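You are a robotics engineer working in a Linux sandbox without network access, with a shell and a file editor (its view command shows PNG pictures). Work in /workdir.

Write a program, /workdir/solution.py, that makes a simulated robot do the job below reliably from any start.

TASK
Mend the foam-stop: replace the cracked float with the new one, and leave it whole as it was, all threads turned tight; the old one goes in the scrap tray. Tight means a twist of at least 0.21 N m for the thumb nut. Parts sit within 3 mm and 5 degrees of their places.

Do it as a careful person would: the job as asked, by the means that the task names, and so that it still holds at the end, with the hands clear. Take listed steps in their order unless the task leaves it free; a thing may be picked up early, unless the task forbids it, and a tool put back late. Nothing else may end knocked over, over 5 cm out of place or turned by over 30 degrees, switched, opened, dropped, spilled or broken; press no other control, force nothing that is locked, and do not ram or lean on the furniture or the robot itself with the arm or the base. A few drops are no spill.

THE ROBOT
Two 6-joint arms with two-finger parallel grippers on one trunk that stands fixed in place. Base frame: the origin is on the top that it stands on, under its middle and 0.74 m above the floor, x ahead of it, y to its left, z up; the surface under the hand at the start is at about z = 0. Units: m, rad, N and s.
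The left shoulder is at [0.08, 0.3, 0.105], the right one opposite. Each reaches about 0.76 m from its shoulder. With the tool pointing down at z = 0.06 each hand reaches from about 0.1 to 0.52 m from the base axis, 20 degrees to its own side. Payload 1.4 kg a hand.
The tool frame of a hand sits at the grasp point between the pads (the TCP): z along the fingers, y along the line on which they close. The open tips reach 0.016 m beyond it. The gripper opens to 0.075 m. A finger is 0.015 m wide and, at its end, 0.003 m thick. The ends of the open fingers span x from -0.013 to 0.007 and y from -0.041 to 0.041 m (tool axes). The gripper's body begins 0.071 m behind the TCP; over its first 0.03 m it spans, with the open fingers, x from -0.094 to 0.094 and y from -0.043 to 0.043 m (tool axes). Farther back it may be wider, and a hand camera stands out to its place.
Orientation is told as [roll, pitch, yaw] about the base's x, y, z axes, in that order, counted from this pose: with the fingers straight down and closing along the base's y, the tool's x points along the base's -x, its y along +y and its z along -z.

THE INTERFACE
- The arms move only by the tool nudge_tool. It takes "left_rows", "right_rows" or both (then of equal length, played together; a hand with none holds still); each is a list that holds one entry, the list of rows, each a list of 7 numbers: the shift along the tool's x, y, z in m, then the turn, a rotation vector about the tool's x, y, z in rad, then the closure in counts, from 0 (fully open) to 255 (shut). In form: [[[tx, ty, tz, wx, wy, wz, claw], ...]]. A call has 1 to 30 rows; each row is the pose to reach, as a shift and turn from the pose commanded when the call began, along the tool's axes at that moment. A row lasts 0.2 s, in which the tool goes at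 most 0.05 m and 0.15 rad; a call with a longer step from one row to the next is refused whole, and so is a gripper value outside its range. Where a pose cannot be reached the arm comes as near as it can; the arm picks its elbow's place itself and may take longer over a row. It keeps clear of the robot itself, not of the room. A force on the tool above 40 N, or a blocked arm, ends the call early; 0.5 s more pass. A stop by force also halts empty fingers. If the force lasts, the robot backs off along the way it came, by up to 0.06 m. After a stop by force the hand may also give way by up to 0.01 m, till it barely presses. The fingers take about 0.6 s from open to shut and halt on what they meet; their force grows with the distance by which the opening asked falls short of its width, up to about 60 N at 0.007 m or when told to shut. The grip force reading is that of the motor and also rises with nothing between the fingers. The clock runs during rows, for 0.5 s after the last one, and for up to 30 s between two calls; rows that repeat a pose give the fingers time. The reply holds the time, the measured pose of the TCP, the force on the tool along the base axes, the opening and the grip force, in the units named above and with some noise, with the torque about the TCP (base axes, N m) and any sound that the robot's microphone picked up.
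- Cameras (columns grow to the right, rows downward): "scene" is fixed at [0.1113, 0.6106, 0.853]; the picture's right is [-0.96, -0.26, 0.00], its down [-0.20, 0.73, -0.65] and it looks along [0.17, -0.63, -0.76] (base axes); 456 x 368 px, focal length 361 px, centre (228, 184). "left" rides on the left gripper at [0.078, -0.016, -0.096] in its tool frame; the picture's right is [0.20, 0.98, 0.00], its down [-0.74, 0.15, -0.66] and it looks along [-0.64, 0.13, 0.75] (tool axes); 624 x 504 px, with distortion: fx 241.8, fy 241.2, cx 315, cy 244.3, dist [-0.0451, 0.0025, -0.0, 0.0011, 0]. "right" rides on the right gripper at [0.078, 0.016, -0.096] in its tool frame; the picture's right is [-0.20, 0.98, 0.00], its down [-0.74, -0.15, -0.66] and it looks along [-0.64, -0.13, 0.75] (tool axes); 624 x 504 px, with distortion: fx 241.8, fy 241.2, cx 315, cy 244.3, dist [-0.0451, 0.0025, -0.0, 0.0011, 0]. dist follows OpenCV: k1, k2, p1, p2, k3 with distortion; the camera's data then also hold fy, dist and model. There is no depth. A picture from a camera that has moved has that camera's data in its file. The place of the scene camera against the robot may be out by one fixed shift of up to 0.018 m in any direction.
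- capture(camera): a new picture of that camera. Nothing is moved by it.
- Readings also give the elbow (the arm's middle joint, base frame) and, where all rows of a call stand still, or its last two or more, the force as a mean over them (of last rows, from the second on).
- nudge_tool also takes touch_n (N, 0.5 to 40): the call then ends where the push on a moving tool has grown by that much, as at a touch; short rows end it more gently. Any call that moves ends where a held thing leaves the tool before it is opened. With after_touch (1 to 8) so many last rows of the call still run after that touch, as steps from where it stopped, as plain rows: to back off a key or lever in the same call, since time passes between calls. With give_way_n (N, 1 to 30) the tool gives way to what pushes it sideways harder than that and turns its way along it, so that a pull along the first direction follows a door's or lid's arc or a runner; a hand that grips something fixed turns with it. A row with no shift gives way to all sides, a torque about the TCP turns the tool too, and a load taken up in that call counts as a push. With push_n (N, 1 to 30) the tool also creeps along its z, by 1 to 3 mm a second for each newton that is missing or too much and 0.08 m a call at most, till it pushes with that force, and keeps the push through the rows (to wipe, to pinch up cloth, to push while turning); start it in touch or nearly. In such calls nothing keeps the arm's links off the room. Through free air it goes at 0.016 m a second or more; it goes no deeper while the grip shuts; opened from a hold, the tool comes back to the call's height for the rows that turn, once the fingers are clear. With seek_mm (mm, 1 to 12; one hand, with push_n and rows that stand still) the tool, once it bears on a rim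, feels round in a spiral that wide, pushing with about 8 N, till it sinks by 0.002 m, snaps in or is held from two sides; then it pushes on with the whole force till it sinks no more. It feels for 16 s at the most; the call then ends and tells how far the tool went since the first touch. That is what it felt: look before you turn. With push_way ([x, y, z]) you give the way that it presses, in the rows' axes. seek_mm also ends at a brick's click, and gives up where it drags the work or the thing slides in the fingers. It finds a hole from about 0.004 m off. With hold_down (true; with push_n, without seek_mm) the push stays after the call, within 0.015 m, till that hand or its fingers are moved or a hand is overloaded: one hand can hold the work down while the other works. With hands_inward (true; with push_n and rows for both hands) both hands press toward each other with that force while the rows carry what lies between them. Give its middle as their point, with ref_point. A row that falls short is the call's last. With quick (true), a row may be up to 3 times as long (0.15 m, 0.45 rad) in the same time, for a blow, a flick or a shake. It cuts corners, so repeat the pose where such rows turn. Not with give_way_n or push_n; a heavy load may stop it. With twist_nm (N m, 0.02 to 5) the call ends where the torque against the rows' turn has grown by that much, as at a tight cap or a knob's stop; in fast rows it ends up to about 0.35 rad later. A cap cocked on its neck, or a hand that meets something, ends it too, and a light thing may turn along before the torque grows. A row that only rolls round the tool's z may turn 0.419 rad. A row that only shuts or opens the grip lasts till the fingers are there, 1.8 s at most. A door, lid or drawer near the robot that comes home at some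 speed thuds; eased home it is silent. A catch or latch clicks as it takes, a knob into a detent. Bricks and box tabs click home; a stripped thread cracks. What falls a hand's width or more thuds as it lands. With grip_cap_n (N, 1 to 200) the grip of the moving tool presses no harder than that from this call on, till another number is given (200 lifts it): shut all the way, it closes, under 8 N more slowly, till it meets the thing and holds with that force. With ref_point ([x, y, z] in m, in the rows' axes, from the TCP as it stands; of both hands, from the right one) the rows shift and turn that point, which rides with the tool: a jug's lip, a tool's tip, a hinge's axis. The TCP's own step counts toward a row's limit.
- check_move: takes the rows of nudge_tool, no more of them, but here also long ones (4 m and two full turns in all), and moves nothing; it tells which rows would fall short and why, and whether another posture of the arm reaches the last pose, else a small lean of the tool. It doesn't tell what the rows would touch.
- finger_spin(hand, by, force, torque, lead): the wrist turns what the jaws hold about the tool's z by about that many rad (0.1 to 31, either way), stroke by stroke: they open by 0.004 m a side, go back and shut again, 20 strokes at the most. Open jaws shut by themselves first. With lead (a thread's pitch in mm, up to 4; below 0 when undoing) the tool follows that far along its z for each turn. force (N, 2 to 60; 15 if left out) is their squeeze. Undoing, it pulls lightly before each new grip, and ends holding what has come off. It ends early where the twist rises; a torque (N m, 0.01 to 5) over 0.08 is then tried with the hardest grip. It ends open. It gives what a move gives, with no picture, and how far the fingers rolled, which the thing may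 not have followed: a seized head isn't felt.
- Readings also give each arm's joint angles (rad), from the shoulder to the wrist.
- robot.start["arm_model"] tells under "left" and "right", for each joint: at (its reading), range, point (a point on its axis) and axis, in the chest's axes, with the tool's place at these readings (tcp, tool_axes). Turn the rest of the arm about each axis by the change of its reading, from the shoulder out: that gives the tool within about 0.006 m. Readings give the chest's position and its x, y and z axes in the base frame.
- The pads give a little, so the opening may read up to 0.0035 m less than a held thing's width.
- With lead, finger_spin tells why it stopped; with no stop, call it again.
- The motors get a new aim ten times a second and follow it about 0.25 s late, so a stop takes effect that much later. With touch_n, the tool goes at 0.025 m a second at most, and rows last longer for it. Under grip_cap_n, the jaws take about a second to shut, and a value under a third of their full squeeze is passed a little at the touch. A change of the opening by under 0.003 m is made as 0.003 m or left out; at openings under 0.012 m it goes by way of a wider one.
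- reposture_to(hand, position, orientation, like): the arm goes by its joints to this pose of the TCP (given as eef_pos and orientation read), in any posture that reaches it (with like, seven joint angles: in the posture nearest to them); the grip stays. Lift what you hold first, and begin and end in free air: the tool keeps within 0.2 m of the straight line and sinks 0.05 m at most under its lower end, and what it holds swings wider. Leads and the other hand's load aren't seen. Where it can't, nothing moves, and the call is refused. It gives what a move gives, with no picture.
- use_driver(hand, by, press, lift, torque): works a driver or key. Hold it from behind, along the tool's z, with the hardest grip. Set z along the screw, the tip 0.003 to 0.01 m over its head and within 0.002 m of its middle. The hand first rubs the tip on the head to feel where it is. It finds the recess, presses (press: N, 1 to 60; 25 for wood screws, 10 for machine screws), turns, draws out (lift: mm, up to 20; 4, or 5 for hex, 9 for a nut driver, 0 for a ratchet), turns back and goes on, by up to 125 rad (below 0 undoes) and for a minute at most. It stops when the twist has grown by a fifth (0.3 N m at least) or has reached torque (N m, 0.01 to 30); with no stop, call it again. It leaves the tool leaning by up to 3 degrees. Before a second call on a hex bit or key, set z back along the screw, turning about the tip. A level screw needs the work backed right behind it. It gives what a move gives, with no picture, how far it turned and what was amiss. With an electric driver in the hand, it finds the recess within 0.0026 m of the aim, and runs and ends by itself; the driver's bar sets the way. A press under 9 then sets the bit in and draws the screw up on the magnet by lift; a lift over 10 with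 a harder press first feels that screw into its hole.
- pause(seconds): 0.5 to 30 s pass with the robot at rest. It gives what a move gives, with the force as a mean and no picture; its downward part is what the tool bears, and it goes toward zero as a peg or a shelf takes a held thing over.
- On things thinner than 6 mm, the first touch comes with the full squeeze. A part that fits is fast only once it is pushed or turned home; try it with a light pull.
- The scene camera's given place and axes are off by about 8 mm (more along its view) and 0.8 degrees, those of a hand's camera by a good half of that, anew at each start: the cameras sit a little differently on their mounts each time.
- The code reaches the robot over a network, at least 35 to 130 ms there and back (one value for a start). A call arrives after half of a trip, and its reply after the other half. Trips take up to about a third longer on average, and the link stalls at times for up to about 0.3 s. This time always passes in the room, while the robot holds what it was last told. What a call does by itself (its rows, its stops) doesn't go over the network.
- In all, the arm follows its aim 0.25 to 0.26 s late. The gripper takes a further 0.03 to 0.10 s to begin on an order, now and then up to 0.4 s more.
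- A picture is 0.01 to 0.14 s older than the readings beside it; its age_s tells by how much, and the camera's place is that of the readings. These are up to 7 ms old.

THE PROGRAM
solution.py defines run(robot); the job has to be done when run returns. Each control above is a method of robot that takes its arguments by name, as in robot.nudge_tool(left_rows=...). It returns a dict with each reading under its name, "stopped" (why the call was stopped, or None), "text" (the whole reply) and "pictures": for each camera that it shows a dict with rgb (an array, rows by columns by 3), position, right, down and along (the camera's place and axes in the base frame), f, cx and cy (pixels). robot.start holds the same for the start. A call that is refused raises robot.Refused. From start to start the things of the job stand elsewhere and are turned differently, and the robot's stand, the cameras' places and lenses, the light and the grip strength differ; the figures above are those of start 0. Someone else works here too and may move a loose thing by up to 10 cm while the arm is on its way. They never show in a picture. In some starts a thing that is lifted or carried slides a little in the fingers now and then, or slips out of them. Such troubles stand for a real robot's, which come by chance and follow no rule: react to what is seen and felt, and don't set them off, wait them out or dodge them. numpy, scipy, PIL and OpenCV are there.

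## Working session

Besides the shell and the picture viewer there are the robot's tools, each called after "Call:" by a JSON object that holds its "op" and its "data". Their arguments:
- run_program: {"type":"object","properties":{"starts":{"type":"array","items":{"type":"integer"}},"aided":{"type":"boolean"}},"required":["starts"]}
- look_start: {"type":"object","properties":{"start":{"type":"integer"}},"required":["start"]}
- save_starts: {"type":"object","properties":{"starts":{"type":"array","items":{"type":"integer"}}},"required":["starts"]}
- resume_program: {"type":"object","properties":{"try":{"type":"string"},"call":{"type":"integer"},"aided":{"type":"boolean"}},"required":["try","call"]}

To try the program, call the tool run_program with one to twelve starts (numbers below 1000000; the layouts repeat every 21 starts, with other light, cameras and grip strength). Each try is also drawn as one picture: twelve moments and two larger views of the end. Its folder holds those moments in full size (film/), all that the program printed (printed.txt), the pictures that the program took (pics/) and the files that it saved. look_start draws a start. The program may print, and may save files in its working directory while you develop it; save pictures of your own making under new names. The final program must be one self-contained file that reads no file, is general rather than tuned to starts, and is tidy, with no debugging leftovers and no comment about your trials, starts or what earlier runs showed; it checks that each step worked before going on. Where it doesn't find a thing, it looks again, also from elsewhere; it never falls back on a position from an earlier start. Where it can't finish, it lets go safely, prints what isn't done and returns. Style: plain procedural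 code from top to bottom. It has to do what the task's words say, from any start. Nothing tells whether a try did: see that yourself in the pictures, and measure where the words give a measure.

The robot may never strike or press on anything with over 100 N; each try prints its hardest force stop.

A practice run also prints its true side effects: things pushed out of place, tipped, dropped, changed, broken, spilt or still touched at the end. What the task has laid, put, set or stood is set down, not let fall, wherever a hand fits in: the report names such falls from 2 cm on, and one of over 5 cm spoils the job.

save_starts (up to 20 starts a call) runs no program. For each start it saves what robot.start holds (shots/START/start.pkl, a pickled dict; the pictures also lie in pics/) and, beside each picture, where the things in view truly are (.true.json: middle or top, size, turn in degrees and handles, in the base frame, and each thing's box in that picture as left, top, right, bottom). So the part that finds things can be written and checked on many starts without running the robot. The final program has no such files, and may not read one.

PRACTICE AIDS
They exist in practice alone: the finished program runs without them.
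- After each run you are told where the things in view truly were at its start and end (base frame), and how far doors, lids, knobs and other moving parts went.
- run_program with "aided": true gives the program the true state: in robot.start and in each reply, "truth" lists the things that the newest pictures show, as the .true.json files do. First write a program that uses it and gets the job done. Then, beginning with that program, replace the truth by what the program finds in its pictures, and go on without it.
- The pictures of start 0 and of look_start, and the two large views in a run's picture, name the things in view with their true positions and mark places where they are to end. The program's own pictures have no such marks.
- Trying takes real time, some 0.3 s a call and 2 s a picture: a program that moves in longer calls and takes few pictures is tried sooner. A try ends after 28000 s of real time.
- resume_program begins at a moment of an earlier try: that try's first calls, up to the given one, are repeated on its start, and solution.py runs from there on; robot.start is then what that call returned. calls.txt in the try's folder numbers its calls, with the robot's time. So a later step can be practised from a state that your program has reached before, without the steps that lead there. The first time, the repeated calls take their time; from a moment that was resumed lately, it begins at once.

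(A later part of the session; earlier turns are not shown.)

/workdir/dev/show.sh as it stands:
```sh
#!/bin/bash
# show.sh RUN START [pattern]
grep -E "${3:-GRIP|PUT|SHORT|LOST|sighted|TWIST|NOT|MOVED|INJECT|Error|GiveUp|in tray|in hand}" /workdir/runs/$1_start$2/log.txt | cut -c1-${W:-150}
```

```bash
cd /workdir/dev; sed -n 461,893p p5_job.py
```

```text
    log("MAKE ROOM", other.name)
    fetch(job, "right", other, False)
    put_down(job, "right", 0.0, polar(job, "right", -1.5 if spot_of(part)[1] > -0.42 else 0.0, 0.25))


def fetch(job, hand, part, may_clear=True):
    """Gets a part from the table into this hand. One that has fallen over is stood up first, and one that this
    hand can't take is brought over by the other."""
    for _ in range(12):
        for taker in (hand, OTHER[hand]):
            choice = choose_grip(job, taker, part, taker == hand)
            if choice:
                break
        if not choice and not may_clear:
            break
        if not choice:
            make_room(job, part)
            find_part(job, part, spot_of(part))
            continue
        _, P, T, after = choice
        log("t=%.0f" % job.reply["t"], "GRIP", taker, part.name, "cost %.1f" % choice[0], "z", T[:3, 2], "at", T[:3, 3] * 1000, "after", after)
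        job.failed.append(T)
        if take_from_table(job, taker, part, P, T):
            job.failed.pop()
            if after is None:
                return
            put_down(job, taker, after, polar(job, hand, part.aside, 0.25) if taker == hand else BETWEEN_HANDS)
    raise GiveUp("the %s couldn't be picked up" % part.name)


def free_places(job, hand, tip, near):
    """Poses in which the held part can be put down with this tip and taken again, the nearest to a place first."""
    part, things = job.held[hand][0], posts(job)
    X, taken = hand_points(part.width + ROOM), [spot_of(o) for o in job.parts if o.pose is not None]
    taken += [p + 0.1 * unit(foot_of(job, "right") - p) for p in taken if part.height > 0.05]
    taken += [unit_pose(job)[:3, 3]]
    spots = [polar(job, "right", h * DEG, r) for h in range(-96, 70, 3) for r in np.arange(0.235, 0.45, 0.02)]
    for p in sorted(spots, key=lambda p: np.linalg.norm(p - near)):
        crowded = np.linalg.norm(p - taken, axis=1).min() < 0.1
        if crowded or off_plate(job, p) < 0.06 or clearance(p[None], job.walls) < 0.05:
            continue
        for turn in (0, 45, -45, 90, -90) if is_level(tip) else (90, -90, 60, -60, 0):
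            P = resting(part, p, heading_to(job, hand, p) + turn * DEG, tip)
            T = holding(job, hand, P)
            if clearance(place(T, X), np.r_[things, walls_near(job, p)]) > 0.012 and can_visit(job, hand, T):
                yield P
                break


def set_down(job, hand, P):
    """Lowers the held part to pose P, till the surface takes it, and lets go."""
    part = job.held[hand][0]
    go(job, hand, frame(0.03 * UP) @ holding(job, hand, P), pace=0.015)
    if feel(job, hand, frame(-0.004 * UP) @ holding(job, hand, P), 0.0055) > SLIDE + 0.006:
        return
    part.pose = resting(part, *lie_of(part, held_pose(job, hand)))
    release(job, hand)
    go(job, hand, frame(0.04 * UP) @ tool(job, hand), pace=0.015)


def put_down(job, hand, tip, near):
    """Sets the held part on a bare place of the table and sees where it stays."""
    part, blocked = job.held[hand][0], []
    for P in free_places(job, hand, tip, near):
        p = lie_of(part, P)[0]
        if any(np.linalg.norm(p - other) < 0.05 for other in blocked):
            continue
        log("t=%.0f" % job.reply["t"], "PUT", part.name, p * 1000, "z", holding(job, hand, P)[:3, 2])
        with suppress(Blocked):
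            travel(job, hand, frame(0.04 * UP) @ holding(job, hand, P))
            if bareness(job, survey(job, hand), p, 0.045) > 0.95 - 0.03 * len(blocked):
                set_down(job, hand, P)
        if not job.held[hand]:
            return find_part(job, part, p, [survey(job, hand)])
        blocked.append(p)
    raise GiveUp("there is no free place for the %s" % part.name)


# The steps of the job

def over_unit(job, hand, part):
    """Brings the open hand to the foam-stop; returns that one's pose as the hand's camera shows it from there."""
    z, back = (0.195, 0.0) if hand == "right" else (0.13, 0.06)
    above = facing(job, hand, unit_pose(job)[:3, 3] + z * UP, part.tilt, back)
    travel(job, hand, above, claw=claw_for(part.width + ROOM))
    return see_unit(job, look(job, hand))


def lift_off(job, hand, G):
    """Lifts the part that the hand holds at pose G clear of the rod; tells whether it came off."""
    part = job.held[hand][0]
    if feel(job, hand, leaned(job, hand, frame((ROD_TOP + 0.012 - part.seat) * UP) @ G), 0.005) < 0.009:
        tr(job, part)
        return True
    feel(job, hand, G)
    release(job, hand)
    part.mounted = True
    return False


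def take_off(job, hand, part):
    """Takes a loose part off the foam-stop."""
    for _ in range(3):
        P = upright(job, hand, place(over_unit(job, hand, part), part.seat * UP))
        G = grip_pose(P, part.grips[0], heading_to(job, hand, P[:3, 3]), part.tilt)
        move(job, hand, G, pace=0.012)
        settle(job, hand, G, tolerance=0.001, tries=3)
        if grasp(job, hand, part, P) and lift_off(job, hand, G):
            return
    raise GiveUp("the %s doesn't come off" % part.name)


def is_seated(job, part, z):
    """Whether a picture shows the part on the foam-stop with its underside at height z."""
    for tilt, back in ((20, 0.03), (30, 0.07)):
        travel(job, job.busy, facing(job, job.busy, unit_pose(job)[:3, 3] + 0.195 * UP, tilt * DEG, back))
        view = look(job, job.busy)
        P = inv(view["camera"]) @ see_unit(job, view) @ frame(z * UP)
        fit = fit_pose(view, part.shapes, P, [7e-4, 7e-4, 0.005, 0.015, 0.015, 1e-4], 8)
        dbg(view, fit, "seated " + part.name)
        log("     seated", part.name, gap(P, fit["T"])[:3] * 1000)
        tr(job, part)
        clear = fit["share"] > (0.27 if part.colour else 0.5) and fit["count"] >= 18
        if clear and np.linalg.norm(gap(P, fit["T"])[:3]) < 0.003:
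            log("     uneven", part.name == "cover" and unevenness(view, fit["T"], part))
            return part.name != "cover" or unevenness(view, fit["T"], part) < 0.4
    return False


def thread_on(job, part):
    """Lowers the part in the right hand over the rod onto its seat and lets go; tells whether it went on."""
    hand = "right"
    mouth = 0.05 if part.name == "chamber" else ROD_TOP
    travel(job, hand, carrying(job, hand, place(unit_pose(job), (ROD_TOP + SLIDE + 0.01) * UP)))
    for miss in [(0, 0), (0, 0), (2, 0), (-2, 0), (0, 2), (0, -2)]:
        go(job, hand, carrying(job, hand, place(unit_pose(job), max(mouth + SLIDE + 0.006, 0.1) * UP)), pace=0.012)
        view = look(job, hand)
        U = see_unit(job, view)
        see_held(job, hand, view)
        tr(job, part)
        U = frame(upright(job, hand, U[:3, 3])[:3, :3] @ [*miss, 0] / 1000) @ U
        for z in (0.01, 0.005, 0.002, -0.002):
            move(job, hand, carrying(job, hand, place(U, (mouth + z) * UP)), pace=0.005, touch_n=6)
            check_held(job, hand)
            log("     off", (held_pose(job, hand)[:3, 3] - place(U, (mouth + z) * UP)) * 1000, job.reply["stopped"])
        slack = 0.012 if part.name == "new float" else 0.0062
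        if feel(job, hand, carrying(job, hand, place(U, (part.seat - 0.002) * UP)), 0.0035) < slack:
            release(job, hand)
            part.mounted = True
            return True
    return False


def put_on(job, part):
    """Gets a part onto the foam-stop; one that doesn't go on is put down and taken anew."""
    for _ in range(3):
        if part.pose is not None:
            fetch(job, "right", part)
        if part.mounted or thread_on(job, part):
            return
        log("NOT ON")
        put_down(job, "right", 0.0, polar(job, "right", part.aside, 0.235))
    raise GiveUp("the %s doesn't go onto the foam-stop" % part.name)


def nut_pose(job, up=0.0):
    """Tool pose round the nut's head, as upright as the arm allows."""
    p = unit_pose(job)[:3, 3] + (0.162 + up) * UP
    for tilt in np.arange(0, 10, 0.5) * DEG:
        G = facing(job, "right", p, tilt) @ frame(-PAD * UP)
        if reachable(job, "right", frame(0.001 * UP) @ G):
            return G
    raise GiveUp("the hand can't stand upright over the thumb nut")


def rolled(job, G):
    return gap(G, tool(job, "right"))[5]


def roll_to(job, G, roll, sink=0.0, **options):
    """Rolls the right hand to this angle from pose G; returns the turns made."""
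    before = rolled(job, G)
    n = max(1, int(np.ceil(abs(roll - before) / 0.41)))
    rows = [[0, 0, sink * k / n, 0, 0, (roll - before) * k / n, job.claw["right"]] for k in range(1, n + 1)]
    send(job, "right", rows, **options)
    state(job, "right", "roll %.2f..%.2f" % (before, rolled(job, G)))
    return abs(rolled(job, G) - before) / (2 * np.pi)


def regrip(job, G, roll, force):
    """Opens round the nut, rolls the wrist to this angle and grips again."""
    open_to(job, "right", 0.044)
    roll_to(job, G, roll)
    if np.linalg.norm(gap(G, tool(job, "right"))[:3]) > 0.0015:
        settle(job, "right", G @ frame(R=rot(rolled(job, G) * UP)), tolerance=0.0012, tries=2)
    if abs(set_claw(job, "right", 255, grip_cap_n=force) - job.parts[0].width) > 0.004:
        log("LOST at regrip")
        lose(job, "right", job.parts[0], G[:3, 3])


def undo_nut(job, nut):
    """Undoes the thumb nut till it lifts off. Near the thread's end each stroke begins a little the other way,
    so that a nut which sits askew on the first thread drops into it."""
    over_unit(job, "right", nut)
    settle(job, "right", nut_pose(job), pace=0.012, claw=claw_for(0.044))
    for _ in range(26):
        G = nut_pose(job, 0.0005 * min(job.undone, THREAD_TURNS))
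        if job.undone < THREAD_TURNS - 0.9:
            regrip(job, G, STROKE, 25 if job.undone else 60)
            job.undone += max(0.1, roll_to(job, G, -STROKE, -0.0006))
            continue
        regrip(job, G, 1.0, 25)
        roll_to(job, G, STROKE)
        roll_to(job, G, -STROKE, -0.0006)
        x, y = tool(job, "right")[:2, 1]
        take_hold(job, "right", nut, frame(place(unit_pose(job), nut.seat * UP), rot(np.arctan2(-x, y) * UP)))
        if lift_off(job, "right", G @ frame(R=rot(rolled(job, G) * UP))):
            return
    raise GiveUp("the thumb nut doesn't come off")


def twist(job):
    return -np.dot(job.reply["right_moment"], tool(job, "right")[:3, 2])


def tighten_nut(job):
    """Runs the thumb nut down and tightens it; returns the turns made and the twist that was felt."""
    G, turns, idle, most = nut_pose(job), 0.0, [0.04], 0.0
    settle(job, "right", G, pace=0.012)
    while turns < 2 * THREAD_TURNS:
        regrip(job, G, -STROKE, 20)
        turns += max(0.1, roll_to(job, G, STROKE, 0.0006, twist_nm=0.12))
        if not job.reply["stopped"] and (len(idle) < 4 or twist(job) < np.median(idle) + 0.12):
            idle.append(twist(job))
            continue
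        regrip(job, G, -0.8, 200)
        for _ in range(16):
            send(job, "right", [[0, 0, 0, 0, 0, 0.08, 255]] * 3)
            felt = twist(job) - max(0.0, np.median(idle))
            log("     twist %.2f at %.2f" % (felt, rolled(job, G)))
            most = max(most, felt)
            if felt > WANTED_TWIST or felt < most - 0.15:
                break
        if most > LEAST_TWIST + 0.07:
            break
    open_to(job, "right", 0.05)
    move(job, "right", G)
    return turns, most


def remove(job, part):
    """Takes a part off the foam-stop and puts it aside."""
    if part.mounted and part.name == "thumb nut":
        undo_nut(job, part)
    elif part.mounted:
        take_off(job, "right", part)
    if job.held["right"]:
        put_down(job, "right", 0.0, polar(job, "right", part.aside, 0.235))


def in_tray(job, part):
    """Whether the left hand's camera sees the part in the tray."""
    p = job.tray[:3, 3]
    view = lookout(job, "left", heading_to(job, "left", p) / DEG, min(0.36, reach_of(job, "left", p) - 0.01))
    job.tray = spot_tray(job, view)
    if job.tray is None:
        view = find_tray(job)
    return lies_in_tray(job, view, part)


def over_tray(job, tip):
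    """Brings the part in the left hand over the tray; returns the pose in which it is to rest there."""
    part = job.held["left"][0]
    for _ in range(5):
        p = job.tray[:3, 3] * [1, 1, 0]
        P = resting(part, p + 0.004 * UP, heading_to(job, "left", p), tip)
        travel(job, "left", drawn_in(job, "left", frame(0.08 * UP) @ holding(job, "left", P), 0.03))
        job.tray = spot_tray(job, look(job, "left"))
        if job.tray is None:
            find_tray(job)
        elif np.linalg.norm(job.tray[:2, 3] - p[:2]) < 0.02:
            return frame(job.tray[:3, 3] * [1, 1, 0] - p) @ P
    raise GiveUp("the scrap tray doesn't stay in sight")


def scrap(job, part):
    """Sets the old float into the scrap tray with the left hand."""
    for _ in range(5):
        if part.mounted:
            take_off(job, "left", part)
        elif not job.held["left"]:
            if in_tray(job, part):
                part.pose = None
                return
            find_part(job, part, job.tray[:3, 3] if part.pose is None else spot_of(part))
            fetch(job, "left", part)
        P = over_tray(job, held_tip(job, "left"))
        truth(job, "scrap tray")
        go(job, "left", frame(0.055 * UP) @ holding(job, "left", P))
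        set_down(job, "left", P)
    raise GiveUp("the old float doesn't stay in the scrap tray")


def refit(job, part):
    """Puts a part onto the foam-stop; one that doesn't sit right is put aside, taken anew and put on again."""
    put_on(job, part)
    for _ in range(2):
        if is_seated(job, part, part.seat):
            return
        log("NOT SEATED")
        remove(job, part)
        put_on(job, part)


def fasten(job, nut):
    """Puts the thumb nut on and turns it tight; one that doesn't run down is taken off and started again."""
    for _ in range(3):
        if nut.mounted:
            over_unit(job, "right", nut)
        put_on(job, nut)
        turns, felt = tighten_nut(job)
        log("TWIST", felt, "turns", turns)
        print("The thumb nut took %.1f turns and a twist of %.2f N m." % (turns, felt))
        if felt > LEAST_TWIST + 0.07 and (is_seated(job, nut, COVER_TOP) or turns > THREAD_TURNS - 1):
            return
        job.undone = max(0.0, THREAD_TURNS - turns) if felt > LEAST_TWIST else THREAD_TURNS
        undo_nut(job, nut)
    raise GiveUp("the thumb nut doesn't get tight")


def clear_cover(job, nut):
    """Takes the thumb nut off the cover where it has fallen beside the rod; tells whether it lay there."""
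    rod = over_unit(job, "right", nut)[:3, 3]
    p = spot_on_cover(job, job.views[-1], nut)
    tr(job, nut)
    if p is None:
        return False
    radial = heading_to(job, "right", p)
    heading = radial + wrap(np.arctan2(p[1] - rod[1], p[0] - rod[0]) - radial, np.pi)
    P = frame(p, rot(heading * UP))
    G = leaned(job, "right", grip_pose(P, 0.016, heading, 0.0))
    go(job, "right", frame(0.025 * UP) @ G, pace=0.015)
    feel(job, "right", G)
    if set_claw(job, "right", 255, grip_cap_n=25) < 0.012:
        lose(job, "right", nut, p)
    state(job, "right", "GRIP on cover")
    take_hold(job, "right", nut, P)
    put_down(job, "right", 0.0, polar(job, "right", nut.aside, 0.235))
    return True


def recover(job, part):
    """After a part has left the fingers: finds out whether it is on the foam-stop or where it has fallen.
    One that fell over the rod and is nowhere on the table is felt for on the foam-stop, once. An old float that
    fell into the tray is taken again, to be set down there."""
    near = np.linalg.norm(job.fell - unit_pose(job)[:3, 3]) < 0.11
    open_to(job, job.busy, 0.075)
    job.reply = job.robot.pause(seconds=2)
    if near and is_seated(job, part, part.seat):
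        part.mounted, part.pose = True, None
    elif near and part.name == "thumb nut" and clear_cover(job, part):
        return
    elif part.name == "old float" and in_tray(job, part):
        part.pose = spot_part(job, job.views[-1], part)
        if part.pose is not None:
            with suppress(GiveUp):
                fetch(job, "left", part, False)
    elif not search(job, part, job.fell):
        if not near or job.unseen is part:
            raise GiveUp("the %s fell and wasn't found" % part.name)
        part.mounted, part.pose, job.unseen = True, None, part


def get_ready(job):
    """Finds the foam-stop, the new float and the tray, and calibrates both arms."""
    for hand in OTHER:
        p = tool(job, hand)[:3, 3] * [1, 1, 0]
        go(job, hand, facing(job, hand, p + 0.2 * UP, 14 * DEG), pace=0.02)
    find_unit(job)
    learn_arm(job, "right")
    views = job.views[::-1]
    park(job, "right")
    learn_arm(job, "left")
    find_tray(job)
    find_part(job, job.parts[4], unit_pose(job)[:3, 3], views)


def withdraw(job):
    """Sets down whatever a hand still holds and takes the hands away."""
    hand = job.busy
    with suppress(GiveUp, Lost, job.robot.Refused):
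        if job.held[hand]:
            put_down(job, hand, held_tip(job, hand), BETWEEN_HANDS if hand == "left" else polar(job, hand, -0.5, 0.25))
    with suppress(Lost, job.robot.Refused):
        if job.held[hand]:
            feel(job, hand, raised(tool(job, hand), 0.01))
    job.held[hand] = None
    try:
        open_to(job, hand, 0.075)
        park(job, job.busy)
    except (GiveUp, job.robot.Refused):
        print("The %s hand couldn't be taken away." % job.busy)


def run(robot):
    job = new_job(robot)
    nut, cover, chamber, old, new = job.parts
    steps = [(remove, nut), (remove, cover), (remove, chamber), (scrap, old),
             (refit, new), (refit, chamber), (refit, cover), (fasten, nut)]
    try:
        get_ready(job)
        for _ in range(len(steps) + 20):
            do, part = steps[0]
            keep(job, "%s_%s" % (do.__name__, part.name.replace(" ", "_")))
            try:
                do(job, part)
                steps.pop(0)
            except Lost as lost:
                print("The %s has left the fingers." % lost.args[0].name)
                if do is not recover:
                    steps.insert(0, (recover, lost.args[0]))
            except Blocked as why:
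                print("Trying again: %s." % why)
            if not steps:
                break
    except (GiveUp, robot.Refused) as why:
        print("Stopped: %s." % why)
        failed(job)
    withdraw(job)
    if steps:
        print("Not done: %s." % ", ".join("%s the %s" % (do.__name__, part.name) for do, part in steps))
    else:
        print("The new float is in, the thumb nut is tight and the old float is in the scrap tray.")
```

```bash
cd /workdir/dev; cat p3_arm.py
```

```text
from p2_vis import *
# ---- cut


# Calibrating and moving the arms

# Shapes of the foam-stop, with the origin on its axis at the table top.
PLATE = box([-50, 50], [-70, 70], [3.2, 3.3])
BARBS = box([-6, 6], [-62, 62], [16, 30])
BODY = lathe((31, 3.3), (31, 40.5), (29, 42))
TUBE = lathe((26.5, 42), (26.5, 132))
LID = lathe((28, 132), (28, 146), (25.8, 148))
KNOB = lathe((16, 156), (16, 168))
WHOLE = [(PLATE, "steel"), (BARBS, None), (BODY, "blue"), (TUBE, None), (LID, "blue"), (KNOB, None)]

# What is unknown of an arm: joint zeros, camera shift and turn, sag of three joints, place of its foot.
ARM_DOUBT = np.r_[np.array([0.55, 0.55, 0.65, 2, 2, 2]) * DEG, [0.0035] * 3, [0.4 * DEG] * 3,
                  np.array([0.06, 0.1, 0.2]) * DEG, [0.0025] * 3]
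USUAL_SAG = np.array([0.05, 0.08, 0.15]) * DEG
PLAY = np.array([0.13, 0.04, 0.04, 0.04, 0.04, 0.04]) * DEG
SLOT = {"right": slice(3, 21), "left": slice(21, 39)}


class GiveUp(Exception):
    pass


def new_job(robot):
    """All that the program knows. fix holds the errors of the foam-stop's place and of both arms."""
    doubt = np.r_[0.03, 0.03, 0.1, ARM_DOUBT, ARM_DOUBT]
    job = SimpleNamespace(robot=robot, reply=robot.start, model=robot.start["arm_model"],
                          chest=np.array(robot.start["chest position"]), lever={}, claw={"left": 0, "right": 0},
                          fix=0 * doubt, doubt=doubt, cov=np.diag(doubt ** 2), sightings=[], views=[],
                          unit=np.eye(4), held={"left": None, "right": None}, parts=new_parts(), busy="right",
                          tray=None, gripped=0.0, fell=None, unseen=None, undone=0.0, failed=[],
                          votes=np.zeros(CELLS.shape[:2]), walls=np.zeros((0, 4)))
    for hand in SLOT:
        T, points, axes = chain(job.model[hand], job.chest, joints(job, hand))
        job.lever[hand] = np.cross(axes, T[:3, 3] - points).T
    return job


def joints(job, hand):
    return np.array(job.reply[hand + "_joint angles"])[JOINTS]


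def posture(job, hand, q):
    """Joint points, joint axes, the rough load on each joint and the joints' levers in the first posture."""
    T, points, axes = chain(job.model[hand], job.chest, q)
    weights = [(1, (points[1] + points[2]) / 2, 14), (2, (points[2] + points[3]) / 2, 10), (3, points[4], 4),
               (4, points[5], 3), (5, 0.7 * points[5] + 0.3 * T[:3, 3], 7)]
    load = [sum(np.cross(c - points[j], -w * UP) @ axes[j] for k, c, w in weights if k >= j) for j in (1, 2, 3)]
    return points, axes, np.array(load), job.lever[hand]


def bend(stance, turns):
    T = np.eye(4)
    for p, a, turn in zip(stance[0], stance[1], turns):
        R = rot(a * turn)
        T = T @ frame(p - R @ p, R)
    return T


def correction(stance, fix):
    """Takes a pose as read to the true one."""
    turns = fix[:6].copy()
    turns[1:4] += (USUAL_SAG + fix[12:15]) * stance[2]
    return frame(fix[15:18] - stance[3] @ fix[:6]) @ bend(stance, turns)


def tool(job, hand):
    return correction(posture(job, hand, joints(job, hand)), job.fix[SLOT[hand]]) @ read_pose(job.reply, hand)


def mount(shot, fix):
    return frame(fix[6:9]) @ shot["mount"] @ frame(R=rot(fix[9:12]))


def unit_pose(job, fix=None):
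    fix = job.fix if fix is None else fix
    return frame([fix[0], fix[1], 0]) @ job.unit @ frame(R=rot([0, 0, fix[2]]))


def camera(job, shot, fix=None):
    own = (job.fix if fix is None else fix)[SLOT[shot["hand"]]]
    return correction(shot["stance"], own) @ shot["read"] @ mount(shot, own)


def predict(job, shot, what, fix):
    """Where the foam-stop or the hand's own tool should lie in the camera's frame."""
    if what == "tool":
        return inv(mount(shot, fix[SLOT[shot["hand"]]]))
    return inv(camera(job, shot, fix)) @ unit_pose(job, fix)


def slope(job, shot, what):
    T, J = predict(job, shot, what, job.fix), np.zeros((6, len(job.fix)))
    own = np.arange(len(job.fix))[SLOT[shot["hand"]]]
    for k in own[6:12] if what == "tool" else np.r_[0, 1, 2, own]:
        fix = job.fix.copy()
        fix[k] += 1e-5
        J[:, k] = gap(T, predict(job, shot, what, fix)) / 1e-5
    return T, J


def play_cov(job, shot, what):
    """Scatter from picture to picture that no calibration removes."""
    cov = np.diag([1.5e-4] * 3 + [0.001] * 3) ** 2
    if what == "tool":
        return cov
    U = unit_pose(job)
    J = np.array([gap(U, bend(shot["stance"], d) @ U) for d in np.eye(6) * 1e-4]).T / 1e-4
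    return cov + J @ np.diag(PLAY ** 2) @ J.T


def calibrate(job):
    """Fits both arms' errors and the foam-stop's place to all sightings so far."""
    for _ in range(2):
        H = np.diag(job.doubt ** -2.0)
        b = -job.fix / job.doubt ** 2
        for shot, what, seen, weight in job.sightings:
            T, J = slope(job, shot, what)
            miss = gap(T, seen)
            weight = weight / (1 + miss @ weight @ miss / 40) if shot.get("known") else weight
            H += J.T @ weight @ J
            b += J.T @ weight @ miss
        job.fix = job.fix + np.linalg.solve(H, b)
    for sighting in job.sightings:
        sighting[0]["known"] = True
    job.cov = np.linalg.inv(H)


def finger_shapes(opening):
    o = opening * 500
    tips = [np.r_[box([-8.5, 5.4], [s * (o + 0.7), s * (o + 2.9)], [15.9]),
                  box([-13.5, 6.5], [s * (o - 0.6), s * (o + 7.7)], [-8])] for s in (1, -1)]
    roots = [np.r_[box([-13.5, 6.5], [s * (o - 0.6), s * (o + 7.7)], [-8]),
                   box([-24, 18], [s * (o - 1), s * (o + 32)], [-70])] for s in (1, -1)]
    return tips, roots + [box([-30, 25], [-60, 60], [-110, -70])]


def look(job, hand):
    pic = job.robot.capture(camera=hand)["pictures"][hand]
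    read = read_pose(job.reply, hand)
    view = make_view(pic)
    view["shot"] = {"hand": hand, "read": read, "mount": inv(read) @ camera_pose(pic),
                    "stance": posture(job, hand, joints(job, hand))}
    view["opening"] = job.reply[hand + "_opening"]
    job.views = job.views[-9:] + [view]
    return refresh(job, view)


def refresh(job, view):
    """Puts the present calibration into a view: the camera's true pose and the pixels that the hand hides."""
    view["camera"] = camera(job, view["shot"])
    view["tool"] = predict(job, view["shot"], "tool", job.fix)
    view["hidden"] = np.zeros(view["rgb"].shape[:2], np.uint8)
    for X in sum(finger_shapes(view["opening"]), []):
        paint(view["pic"], view["tool"], X, view["hidden"], 2)
    return view


def sight(job, view, what, shapes, least=80, start=None):
    """Fits the foam-stop or the fingertips in a view and, where the fit is good, calibrates with it."""
    shot = view["shot"]
    T, J = slope(job, shot, what)
    noise = play_cov(job, shot, what)
    cov = J @ job.cov @ J.T + noise
    pixels = 2 * view["pic"]["f"] * np.sqrt(np.trace(cov[:3, :3])) / np.linalg.norm(T[:3, 3])
    seek = 0 if pixels < 6 or start is not None else 2 * int(min(pixels, 12 if what == "tool" else 40) / 2)
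    fit = fit_pose(view, shapes, T, 2 * cov, seek, start)
    dbg(view, fit, what)
    if fit["count"] < least or fit["share"] < 0.55:
        return None
    own = np.linalg.inv(fit["info"] + np.eye(6) * 100)
    job.sightings.append((shot, what, fit["T"] @ step(own @ fit["pull"]), np.linalg.inv(3 * own + noise)))
    calibrate(job)
    refresh(job, view)
    return fit


def sight_fingers(job, view):
    tips, hidden = finger_shapes(view["opening"])[0], np.zeros_like(view["hidden"])
    for X in tips:
        paint(view["pic"], view["tool"], np.r_[X[4:], X[4:] + [0, 0, 0.002], X[4:] * [1, 1, 5]], hidden, 3)
    fit = sight(job, dict(view, hidden=hidden), "tool", [(X, "dark") for X in tips], least=30)
    refresh(job, view)
    return fit


def solve_joints(job, hand, T, q=None):
    """Joint angles that come nearest to a pose as read, and how far they stay from it."""
    model = job.model[hand]
    low, high = np.array(model["range"])[JOINTS].T
    q = joints(job, hand) if q is None else q
    for _ in range(30):
        now, points, axes = chain(model, job.chest, q)
        miss = np.r_[T[:3, 3] - now[:3, 3], 0.2 * rotvec(T[:3, :3] @ now[:3, :3].T)]
        if np.linalg.norm(miss) < 2e-5:
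            break
        J = np.r_[np.cross(axes, now[:3, 3] - points).T, 0.2 * axes.T]
        d = J.T @ np.linalg.solve(J @ J.T + 1e-5 * np.eye(6), miss)
        q = np.clip(q + d * min(1, 0.4 / np.abs(d).max()), low + 0.004, high - 0.004)
    return q, np.linalg.norm(miss)


def as_read(job, hand, T, q=None):
    """The reading at which the tool truly has pose T, its joint angles and its shortfall."""
    read = T
    for _ in range(3):
        q, short = solve_joints(job, hand, read, q)
        read = inv(correction(posture(job, hand, q), job.fix[SLOT[hand]])) @ T
    return read, q, short


def reachable(job, hand, T):
    return as_read(job, hand, T)[2] < 3e-4


def send(job, hand, rows, **options):
    job.reply = job.robot.nudge_tool(**{hand + "_rows": [rows]}, **options)
    job.claw[hand] = rows[-1][6]
    return job.reply["stopped"]


def swung(job, hand, angle):
    """A turn about the upright through the arm's foot."""
    foot, R = foot_of(job, hand), rot([0, 0, angle])
    return frame(foot - R @ foot, R)


def path(job, hand, start, goal, pace):
    """Poses from one pose to another, at most pace apart, that swing round the arm's foot."""
    swing = heading_to(job, hand, goal[:3, 3]) - heading_to(job, hand, start[:3, 3])
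    d = gap(start, swung(job, hand, -swing) @ goal)
    length = max(np.linalg.norm(gap(start, goal)[:3]), abs(swing) * reach_of(job, hand, start[:3, 3]))
    n = int(np.ceil(max(1, length / pace, (np.linalg.norm(d[3:]) + abs(swing)) / 0.12)))
    return [swung(job, hand, swing * k / n) @ start @ step(d * k / n) for k in range(1, n + 1)]


def rows_to(job, hand, poses, claw=None):
    read, q, rows = read_pose(job.reply, hand), None, []
    for T in poses:
        T, q, _ = as_read(job, hand, T, q)
        rows.append([*map(float, gap(read, T)), job.claw[hand] if claw is None else claw])
    return rows


def move(job, hand, goal, pace=0.03, claw=None, **options):
    """Goes to a true pose; pace is the length of a row. Returns why it stopped."""
    for _ in range(6):
        poses = path(job, hand, tool(job, hand), goal, pace)
        stopped = send(job, hand, rows_to(job, hand, poses[:28], claw), **options)
        if stopped or len(poses) <= 28:
            break
    return stopped


def settle(job, hand, goal, tolerance=0.0007, tries=4, **options):
    """Goes to a pose and trims what the joints' friction leaves over."""
    for _ in range(tries):
        stopped = move(job, hand, goal, **options)
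        d = gap(tool(job, hand), goal)
        if stopped or (np.linalg.norm(d[:3]) < tolerance and np.linalg.norm(d[3:]) < tolerance * 12):
            return stopped
    return None


def set_claw(job, hand, claw, **options):
    send(job, hand, [[0, 0, 0, 0, 0, 0, claw]], **options)
    return job.reply[hand + "_opening"]


def open_to(job, hand, opening):
    """Opens the fingers and waits till they are there."""
    for _ in range(4):
        if set_claw(job, hand, claw_for(opening)) > min(opening, 0.075) - 0.004:
            return
    raise GiveUp("the %s hand doesn't open" % hand)


def claw_for(opening):
    return int(np.clip(round(255 * (1 - opening / 0.075)), 0, 255))


def foot_of(job, hand):
    return (np.array(job.model[hand]["point"][0]) + job.chest) * [1, 1, 0]


def reach_of(job, hand, p):
    return np.linalg.norm((np.asarray(p) - foot_of(job, hand))[..., :2], axis=-1)


def heading_to(job, hand, p):
    foot = foot_of(job, hand)
    return np.arctan2(p[1] - foot[1], p[0] - foot[0])


def facing(job, hand, p, tilt, back=0.0, roll=0.0):
    """Tool pose that leans away from the arm's foot and stays back from p toward that foot."""
    h = heading_to(job, hand, p)
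    return aim(np.asarray(p) + rot([0, 0, h]) @ [-back, 0, 0], h, tilt, roll)
```

```bash
cd /workdir/dev; W=170 ./show.sh 057 137 | awk '/LOST/{f=1} f' | head -150; ls /workdir/runs/057_start137/film; ls /workdir/runs/057_start137/*.png
```

```text
t=360 LOST thumb nut right [ 318.99 -239.03  155.22] tilt 8.6 y_z 0.2 open 0.0163 grip 0.1 F [-0.8, -1.9, -0.3] M [0.01, 0.01, 0.0] stopped in row 22 (right hand): the he
  sighted thumb nut [ 496.41 -113.34    0.  ] [59.05 52.  ] 0.40
  sighted thumb nut [ 482.13 -121.63    0.  ] [57.56 52.  ] 0.48
t=385 GRIP right thumb nut cost 4.9 z [ 0.  0. -1.] at [ 483.39 -119.64   26.45] after 0.0
t=394 SHORT of [ 483.39 -119.64   66.45] right [ 455.46 -136.63   60.18] tilt 2.4 y_z -0.7 open 0.0587 grip 0.1 F [3.4, 0.9, -0.1] M [-0.01, 0.02, 0.03] None
t=399 SHORT of [ 483.39 -119.64   66.45] right [ 460.56 -139.22   68.33] tilt 4.1 y_z -3.8 open 0.0587 grip 0.0 F [-1.7, -1.5, -0.3] M [-0.01, 0.01, -0.01] None
t=403 SHORT of [ 483.39 -119.64   66.45] right [ 457.17 -139.45   66.61] tilt 3.2 y_z -3.1 open 0.0587 grip 0.1 F [-0.2, -0.1, 0.7] M [-0.01, -0.01, 0.02] None
t=403 GRIP right thumb nut cost 8.6 z [ 0.34  0.54 -0.77] at [ 481.67 -122.35   19.28] after 0.9075712110370514
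  sighted thumb nut [ 496.68 -113.19    0.  ] [58.03 52.  ] 0.40
  sighted thumb nut [ 502.87 -104.06    0.  ] [40.65 52.  ] 0.46
t=433 GRIP right thumb nut cost 7.5 z [ 0.13  0.11 -0.98] at [ 504.01 -103.08   20.37] after 0.9075712110370514
t=441 SHORT of [ 504.01 -103.08   60.37] right [ 481.05 -120.56   57.62] tilt 9.6 y_z -2.5 open 0.0587 grip 0.0 F [2.6, 1.0, 0.9] M [0.0, -0.01, 0.01] None
t=446 MOVED leaflet [0.614, -0.012, 0.133] [0.624, -0.012, 0.133]
t=452 SHORT of [ 361.85 -166.5   210.  ] right [ 324.58 -182.83  185.78] tilt 15.4 y_z -2.4 open 0.0587 grip 0.1 F [0.5, 0.5, 1.4] M [-0.02, 0.02, 0.02] None
  sighted thumb nut [ 496.6  -112.82    0.  ] [59.22 52.  ] 0.40
  sighted thumb nut [ 502.77 -104.67    0.  ] [41.96 52.  ] 0.46
t=483 SHORT of [ 503.88 -103.67   60.37] right [ 481.29 -122.26   58.85] tilt 9.8 y_z -2.7 open 0.0587 grip 0.1 F [0.2, -0.3, 1.1] M [-0.01, 0.03, 0.0] None
t=488 SHORT of [ 503.88 -103.67   60.37] right [ 482.17 -124.29   57.92] tilt 9.7 y_z -2.5 open 0.0587 grip 0.0 F [1.4, 0.4, 1.2] M [-0.02, 0.0, -0.05] None
t=492 SHORT of [ 503.88 -103.67   60.37] right [ 477.85 -124.82   53.18] tilt 8.8 y_z -2.0 open 0.0587 grip 0.1 F [1.2, 1.6, -0.1] M [-0.01, 0.0, -0.01] None
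t=492 GRIP right thumb nut cost 8.8 z [ 0.48  0.43 -0.77] at [ 502.13 -105.24   19.28] after 0.9075712110370514
  sighted thumb nut [ 496.76 -112.69    0.  ] [57.13 52.  ] 0.40
  sighted thumb nut [ 502.94 -104.36    0.  ] [40.2 52. ] 0.46
t=532 GRIP right thumb nut cost 11.5 z [ 0.13  0.11 -0.98] at [ 504.08 -103.39   20.37] after 0.9075712110370514
t=537 SHORT of [ 504.08 -103.39   60.37] right [ 481.25 -123.38   52.19] tilt 9.3 y_z -2.2 open 0.0587 grip 0.1 F [-0.1, 1.1, -0.2] M [0.01, -0.01, -0.03] None
t=542 SHORT of [ 504.08 -103.39   60.37] right [ 479.56 -122.7    59.68] tilt 9.7 y_z -2.8 open 0.0587 grip 0.1 F [2.3, 1.4, 0.1] M [-0.05, 0.01, 0.01] None
t=546 SHORT of [ 504.08 -103.39   60.37] right [ 478.96 -122.7    52.89] tilt 9.5 y_z -2.3 open 0.0587 grip 0.1 F [-0.2, 0.2, 0.3] M [-0.02, 0.01, -0.02] None
t=546 GRIP right thumb nut cost 12.7 z [ 0.49  0.41 -0.77] at [ 502.29 -104.91   19.28] after 0.9075712110370514
t=550 MOVED leaflet [0.624, -0.012, 0.133] [0.627, -0.01, 0.133]
  sighted thumb nut [ 497.63 -112.3     0.  ] [58.45 52.  ] 0.40
  sighted thumb nut [ 498.04 -106.62    0.  ] [32.43 90.  ] 0.46
t=575 GRIP right thumb nut cost 15.5 z [ 0.15  0.09 -0.98] at [ 499.84 -105.48   20.62] after 1.5707963267948966
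t=583 SHORT of [ 499.84 -105.48   60.62] right [ 479.   -121.69   62.61] tilt 10.5 y_z -3.0 open 0.0587 grip 0.0 F [2.0, 0.8, 0.9] M [-0.04, -0.02, -0.02] None
t=587 SHORT of [ 499.84 -105.48   60.62] right [ 474.75 -125.98   53.72] tilt 9.7 y_z -2.2 open 0.0587 grip 0.1 F [0.1, 0.8, 0.3] M [-0.02, 0.03, 0.01] None
t=591 SHORT of [ 499.84 -105.48   60.62] right [ 476.   -124.48   56.95] tilt 9.9 y_z -2.7 open 0.0587 grip 0.0 F [-1.1, -0.5, -0.4] M [-0.02, 0.01, -0.05] None
t=591 GRIP right thumb nut cost 16.3 z [ 0.54  0.34 -0.77] at [ 497.86 -106.74   19.53] after 1.5707963267948966
  sighted thumb nut [ 496.46 -111.38    0.  ] [59.58 52.  ] 0.40
  sighted thumb nut [ 504.16 -104.49    0.  ] [41.49 52.  ] 0.46
t=618 GRIP right thumb nut cost 19.5 z [ 0.13  0.12 -0.98] at [ 505.28 -103.5    20.37] after 0.9075712110370514
t=628 SHORT of [ 505.28 -103.5    60.37] right [ 480.75 -122.44   55.72] tilt 9.2 y_z -2.6 open 0.0587 grip 0.0 F [-3.4, -1.2, -0.2] M [0.03, 0.0, 0.01] None
t=632 SHORT of [ 505.28 -103.5    60.37] right [ 482.92 -122.97   50.38] tilt 8.8 y_z -1.8 open 0.0587 grip 0.0 F [3.1, 0.3, 0.0] M [0.02, 0.04, 0.0] None
t=637 SHORT of [ 505.28 -103.5    60.37] right [ 483.03 -124.93   67.28] tilt 10.9 y_z -3.1 open 0.0587 grip 0.1 F [0.2, -0.1, -0.2] M [-0.01, -0.01, 0.0] None
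t=637 GRIP right thumb nut cost 20.7 z [ 0.48  0.43 -0.77] at [ 503.52 -105.05   19.28] after 0.9075712110370514
t=641 SHORT of [ 503.52 -105.05   59.28] right [ 481.92 -120.97   44.65] tilt 38.5 y_z -3.5 open 0.0587 grip 0.0 F [1.2, 0.2, 1.1] M [-0.06, 0.04, 0.06] None
  sighted thumb nut [ 502.64 -103.84    0.  ] [42.37 52.  ] 0.46
  sighted thumb nut [ 483.55 -121.12    0.  ] [55.94 52.  ] 0.48
  sighted thumb nut [484.33 -90.07   0.  ] [51.3 52. ] 0.51
    raise GiveUp("the %s wasn't found" % part.name)
<run_path>.GiveUp: the thumb nut wasn't found
00_0s.png
01_38s.png
02_61s.png
03_100s.png
04_143s.png
05_188s.png
06_266s.png
07_333s.png
08_469s.png
09_653s.png
10_725s.png
11_790s.png
/workdir/runs/057_start137/film.png
```

View /workdir/runs/057_start137/film.png

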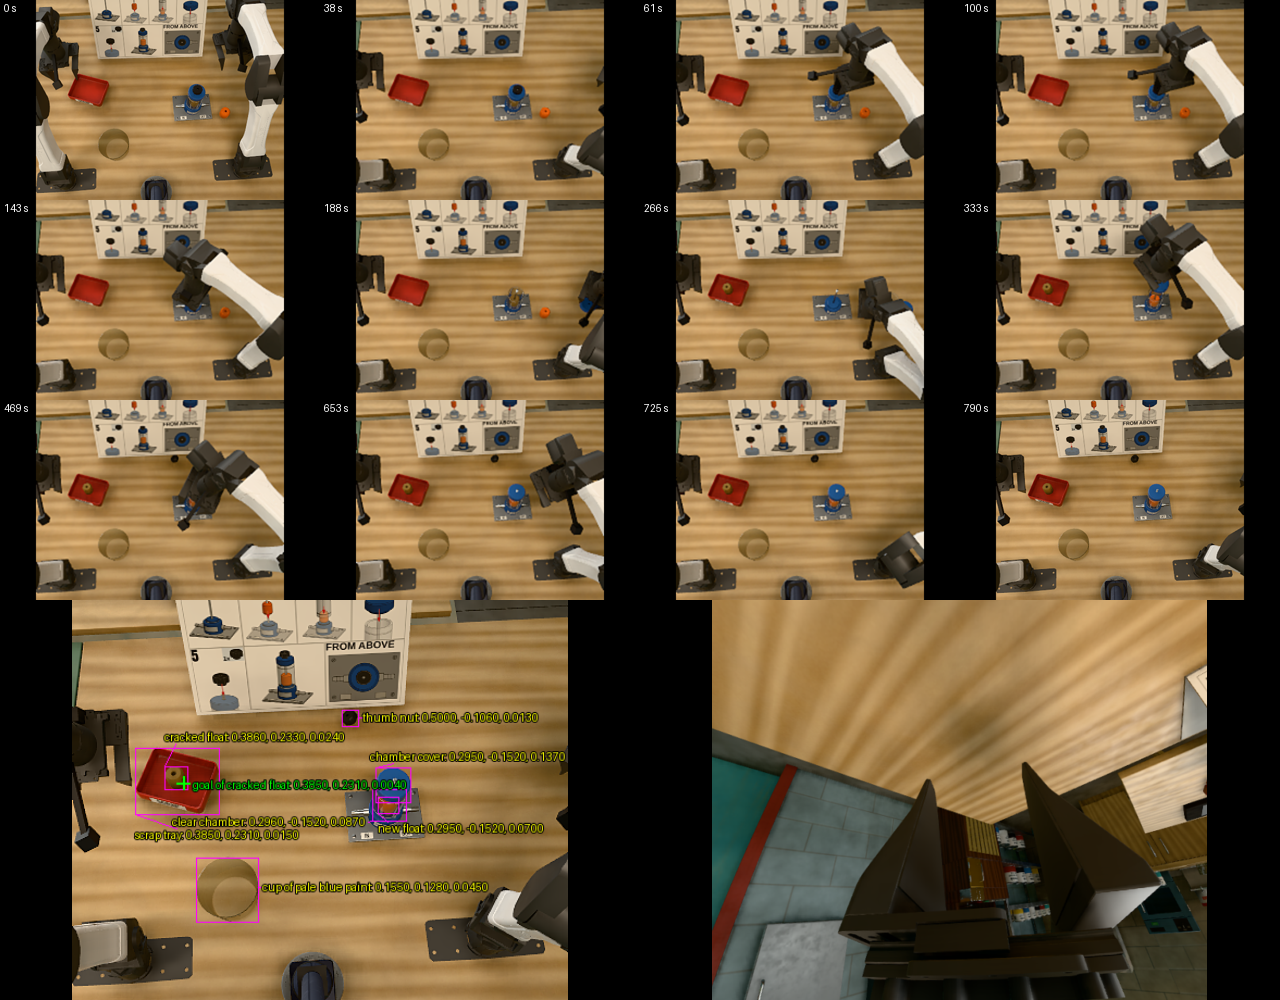

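```bash
cd /workdir/runs/057_start137; ls pics | tail -70 | tr '\n' ' '; grep -n "d0[5-9][0-9]\|d1[0-9][0-9]" log.txt | head -5; sed -n '/LOST/,$p' log.txt | cut -c1-220 | head -120
```

```text
382_right.json 382_right.png 384_right.json 384_right.png 386_right.json 386_right.png 388_right.json 388_right.png 390_right.json 390_right.png 393_right.json 393_right.png 401_right.json 401_right.png 403_right.json 403_right.png 405_right.json 405_right.png 408_right.json 408_right.png 410_right.json 410_right.png 412_right.json 412_right.png 414_right.json 414_right.png 416_right.json 416_right.png 418_right.json 418_right.png 420_right.json 420_right.png 422_right.json 422_right.png 426_left.json 426_left.png 429_right.json 429_right.png 432_left.json 432_left.png 436_right.json 436_right.png 439_right.json 439_right.png 442_left.json 442_left.png 444_left.json 444_left.png 446_left.json 446_left.png 448_left.json 448_left.png 451_right.json 451_right.png 454_left.json 454_left.png 458_right.json 458_right.png 461_left.json 461_left.png 463_left.json 463_left.png 465_left.json 465_left.png 466_scene.json 466_scene.png 467_right.json 467_right.png 468_left.json 468_left.png t=360 LOST thumb nut right [ 318.99 -239.03  155.22] tilt 8.6 y_z 0.2 open 0.0163 grip 0.1 F [-0.8, -1.9, -0.3] M [0.01, 0.01, 0.0] stopped in row 22 (right hand): the held thing left the tool; the commanded pose is now 
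     TEXT ['heard: thud', 'stopped in row 22 (right hand): the held thing left the tool; the commanded pose is now the measured one']
KEPT recover_thumb_nut t 360.3
  fit 53 unit [(0.87, 281)]
  fit 54 seated thumb nut [(0.16, 10)]
     seated thumb nut [-0.05  0.14  1.62]
     TRUE thumb nut [0.5, -0.106, 0.013] yaw -85.0 tilt 37
  fit 55 unit [(0.85, 251)]
  fit 56 seated thumb nut [(0.13, 7)]
     seated thumb nut [0.   0.13 7.91]
     TRUE thumb nut [0.5, -0.106, 0.013] yaw -85.0 tilt 37
  fit 57 unit [(0.86, 268)]
  fit 58 on cover [(0.11, 6)]
  on cover [ 17.26 -11.58   0.  ] 0.4298406 0.1626677
     TRUE thumb nut [0.5, -0.106, 0.013] yaw -85.0 tilt 37
  fit 59 thumb nut [(0.87, 13)]
  fit 60 thumb nut [(0.83, 20)]
  fit 61 thumb nut [(0.88, 22)]
  sighted thumb nut [ 496.41 -113.34    0.  ] [59.05 52.  ] 0.40
     TRUE thumb nut [0.5, -0.106, 0.013] yaw -85.0 tilt 37
  fit 62 thumb nut [(0.76, 19)]
  fit 63 thumb nut [(0.83, 34)]
  sighted thumb nut [ 482.13 -121.63    0.  ] [57.56 52.  ] 0.48
     TRUE thumb nut [0.5, -0.106, 0.013] yaw -85.0 tilt 37
KEPT fasten_thumb_nut t 385.4
     check [ 483.39 -119.64   26.45] [ 0.  0. -1.] 6 every row is in reach
t=385 GRIP right thumb nut cost 4.9 z [ 0.  0. -1.] at [ 483.39 -119.64   26.45] after 0.0
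t=394 SHORT of [ 483.39 -119.64   66.45] right [ 455.46 -136.63   60.18] tilt 2.4 y_z -0.7 open 0.0587 grip 0.1 F [3.4, 0.9, -0.1] M [-0.01, 0.02, 0.03] None
     TEXT []
t=399 SHORT of [ 483.39 -119.64   66.45] right [ 460.56 -139.22   68.33] tilt 4.1 y_z -3.8 open 0.0587 grip 0.0 F [-1.7, -1.5, -0.3] M [-0.01, 0.01, -0.01] None
     TEXT []
t=403 SHORT of [ 483.39 -119.64   66.45] right [ 457.17 -139.45   66.61] tilt 3.2 y_z -3.1 open 0.0587 grip 0.1 F [-0.2, -0.1, 0.7] M [-0.01, -0.01, 0.02] None
     TEXT []
KEPT fasten_thumb_nut t 402.9
     check [ 481.67 -122.35   19.28] [ 0.34  0.54 -0.77] 4 every row is in reach
t=403 GRIP right thumb nut cost 8.6 z [ 0.34  0.54 -0.77] at [ 481.67 -122.35   19.28] after 0.9075712110370514
  fit 64 thumb nut [(0.31, 25)]
  fit 65 thumb nut [(0.77, 20)]
  fit 66 thumb nut [(0.92, 23)]
  sighted thumb nut [ 496.68 -113.19    0.  ] [58.03 52.  ] 0.40
     TRUE thumb nut [0.5, -0.106, 0.013] yaw -85.0 tilt 37
  fit 67 thumb nut [(0.81, 21)]
  fit 68 thumb nut [(0.88, 14)]
  fit 69 thumb nut [(0.7, 14)]
  fit 70 thumb nut [(0.76, 16)]
  fit 71 thumb nut [(0.73, 27)]
  sighted thumb nut [ 502.87 -104.06    0.  ] [40.65 52.  ] 0.46
     TRUE thumb nut [0.5, -0.106, 0.013] yaw -85.0 tilt 37
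     check [ 504.01 -103.08   20.37] [ 0.13  0.11 -0.98] 5 every row is in reach
t=433 GRIP right thumb nut cost 7.5 z [ 0.13  0.11 -0.98] at [ 504.01 -103.08   20.37] after 0.9075712110370514
t=441 SHORT of [ 504.01 -103.08   60.37] right [ 481.05 -120.56   57.62] tilt 9.6 y_z -2.5 open 0.0587 grip 0.0 F [2.6, 1.0, 0.9] M [0.0, -0.01, 0.01] None
     TEXT []
t=446 MOVED leaflet [0.614, -0.012, 0.133] [0.624, -0.012, 0.133]
  fit 72 thumb nut [(0.44, 34)]
t=452 SHORT of [ 361.85 -166.5   210.  ] right [ 324.58 -182.83  185.78] tilt 15.4 y_z -2.4 open 0.0587 grip 0.1 F [0.5, 0.5, 1.4] M [-0.02, 0.02, 0.02] None
     TEXT []
  fit 73 thumb nut [(0.72, 18)]
  fit 74 thumb nut [(0.92, 23)]
  sighted thumb nut [ 496.6  -112.82    0.  ] [59.22 52.  ] 0.40
     TRUE thumb nut [0.5, -0.106, 0.013] yaw -83.0 tilt 38
  fit 75 thumb nut [(0.73, 19)]
  fit 76 thumb nut [(0.79, 19)]
  fit 77 thumb nut [(0.55, 26)]
  fit 78 thumb nut [(0.82, 31)]
  sighted thumb nut [ 502.77 -104.67    0.  ] [41.96 52.  ] 0.46
     TRUE thumb nut [0.5, -0.106, 0.013] yaw -83.0 tilt 38
t=483 SHORT of [ 503.88 -103.67   60.37] right [ 481.29 -122.26   58.85] tilt 9.8 y_z -2.7 open 0.0587 grip 0.1 F [0.2, -0.3, 1.1] M [-0.01, 0.03, 0.0] None
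     TEXT []
t=488 SHORT of [ 503.88 -103.67   60.37] right [ 482.17 -124.29   57.92] tilt 9.7 y_z -2.5 open 0.0587 grip 0.0 F [1.4, 0.4, 1.2] M [-0.02, 0.0, -0.05] None
     TEXT []
t=492 SHORT of [ 503.88 -103.67   60.37] right [ 477.85 -124.82   53.18] tilt 8.8 y_z -2.0 open 0.0587 grip 0.1 F [1.2, 1.6, -0.1] M [-0.01, 0.0, -0.01] None
     TEXT []
KEPT fasten_thumb_nut t 492.2
     check [ 502.13 -105.24   19.28] [ 0.48  0.43 -0.77] 4 every row is in reach
t=492 GRIP right thumb nut cost 8.8 z [ 0.48  0.43 -0.77] at [ 502.13 -105.24   19.28] after 0.9075712110370514
  fit 79 thumb nut [(0.47, 46)]
  fit 80 thumb nut [(0.64, 25)]
  fit 81 thumb nut [(0.92, 22)]
  sighted thumb nut [ 496.76 -112.69    0.  ] [57.13 52.  ] 0.40
     TRUE thumb nut [0.5, -0.106, 0.013] yaw -83.0 tilt 38
  fit 82 thumb nut [(0.73, 19)]
  fit 83 thumb nut [(0.88, 14)]
  fit 84 thumb nut [(0.54, 25)]
  fit 85 thumb nut [(0.71, 27)]
  sighted thumb nut [ 502.94 -104.36    0.  ] [40.2 52. ] 0.46
     TRUE thumb nut [0.5, -0.106, 0.013] yaw -83.0 tilt 38
t=531 feel 19.3 right [ 501.05 -105.19   26.74] tilt 39.6 y_z 0.2 open 0.0587 grip 0.0 F [-0.6, 1.1, -0.6] M [0.0, 0.01, 0.01] stopped in row 6 (right hand): the force on the tool changed by as much as was asked; the com
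t=532 feel 19.3 right [ 505.12 -103.57   26.86] tilt 40.8 y_z -0.2 open 0.0587 grip 0.0 F [0.0, -0.3, 1.9] M [-0.07, 0.02, -0.01] None
     check [ 504.08 -103.39   20.37] [ 0.13  0.11 -0.98] 4 every row is in reach
t=532 GRIP right thumb nut cost 11.5 z [ 0.13  0.11 -0.98] at [ 504.08 -103.39   20.37] after 0.9075712110370514
t=537 SHORT of [ 504.08 -103.39   60.37] right [ 481.25 -123.38   52.19] tilt 9.3 y_z -2.2 open 0.0587 grip 0.1 F [-0.1, 1.1, -0.2] M [0.01, -0.01, -0.03] None
     TEXT []
t=542 SHORT of [ 504.08 -103.39   60.37] right [ 479.56 -122.7    59.68] tilt 9.7 y_z -2.8 open 0.0587 grip 0.1 F [2.3, 1.4, 0.1] M [-0.05, 0.01, 0.01] None
     TEXT []
t=546 SHORT of [ 504.08 -103.39   60.37] right [ 478.96 -122.7    52.89] tilt 9.5 y_z -2.3 open 0.0587 grip 0.1 F [-0.2, 0.2, 0.3] M [-0.02, 0.01, -0.02] None
     TEXT []
KEPT fasten_thumb_nut t 546.2
     check [ 502.29 -104.91   19.28] [ 0.49  0.41 -0.77] 4 every row is in reach
t=546 GRIP right thumb nut cost 12.7 z [ 0.49  0.41 -0.77] at [ 502.29 -104.91   19.28] after 0.9075712110370514
t=550 MOVED leaflet [0.624, -0.012, 0.133] [0.627, -0.01, 0.133]
  fit 86 thumb nut [(0.47, 46)]
  fit 87 thumb nut [(0.83, 19)]
  fit 88 thumb nut [(0.92, 23)]
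  sighted thumb nut [ 497.63 -112.3     0.  ] [58.45 52.  ] 0.40
     TRUE thumb nut [0.5, -0.106, 0.013] yaw -83.0 tilt 38
  fit 89 thumb nut [(0.72, 18)]
  fit 90 thumb nut [(0.87, 13)]
  fit 91 thumb nut [(0.6, 25)]
  fit 92 thumb nut [(0.74, 28)]
  sighted thumb nut [ 498.04 -106.62    0.  ] [32.43 90.  ] 0.46
     TRUE thumb nut [0.5, -0.106, 0.013] yaw -83.0 tilt 38
     check [ 499.84 -105.48   20.62] [ 0.15  0.09 -0.98] 5 every row is in reach
t=575 GRIP right thumb nut cost 15.5 z [ 0.15  0.09 -0.98] at [ 499.84 -105.48   20.62] after 1.5707963267948966
t=583 SHORT of [ 499.84 -105.48   60.62] right [ 479.   -121.69   62.61] tilt 10.5 y_z -3.0 open 0.0587 grip 0.0 F [2.0, 0.8, 0.9] M [-0.04, -0.02, -0.02] None
     TEXT []
t=587 SHORT of [ 499.84 -105.48   60.62] right [ 474.75 -125.98   53.72] tilt 9.7 y_z -2.2 open 0.0587 grip 0.1 F [0.1, 0.8, 0.3] M [-0.02, 0.03, 0.01] None
     TEXT []
t=591 SHORT of [ 499.84 -105.48   60.62] right [ 476.   -124.48   56.95] tilt 9.9 y_z -2.7 open 0.0587 grip 0.0 F [-1.1, -0.5, -0.4] M [-0.02, 0.01, -0.05] None
     TEXT []
KEPT fasten_thumb_nut t 591.4
```

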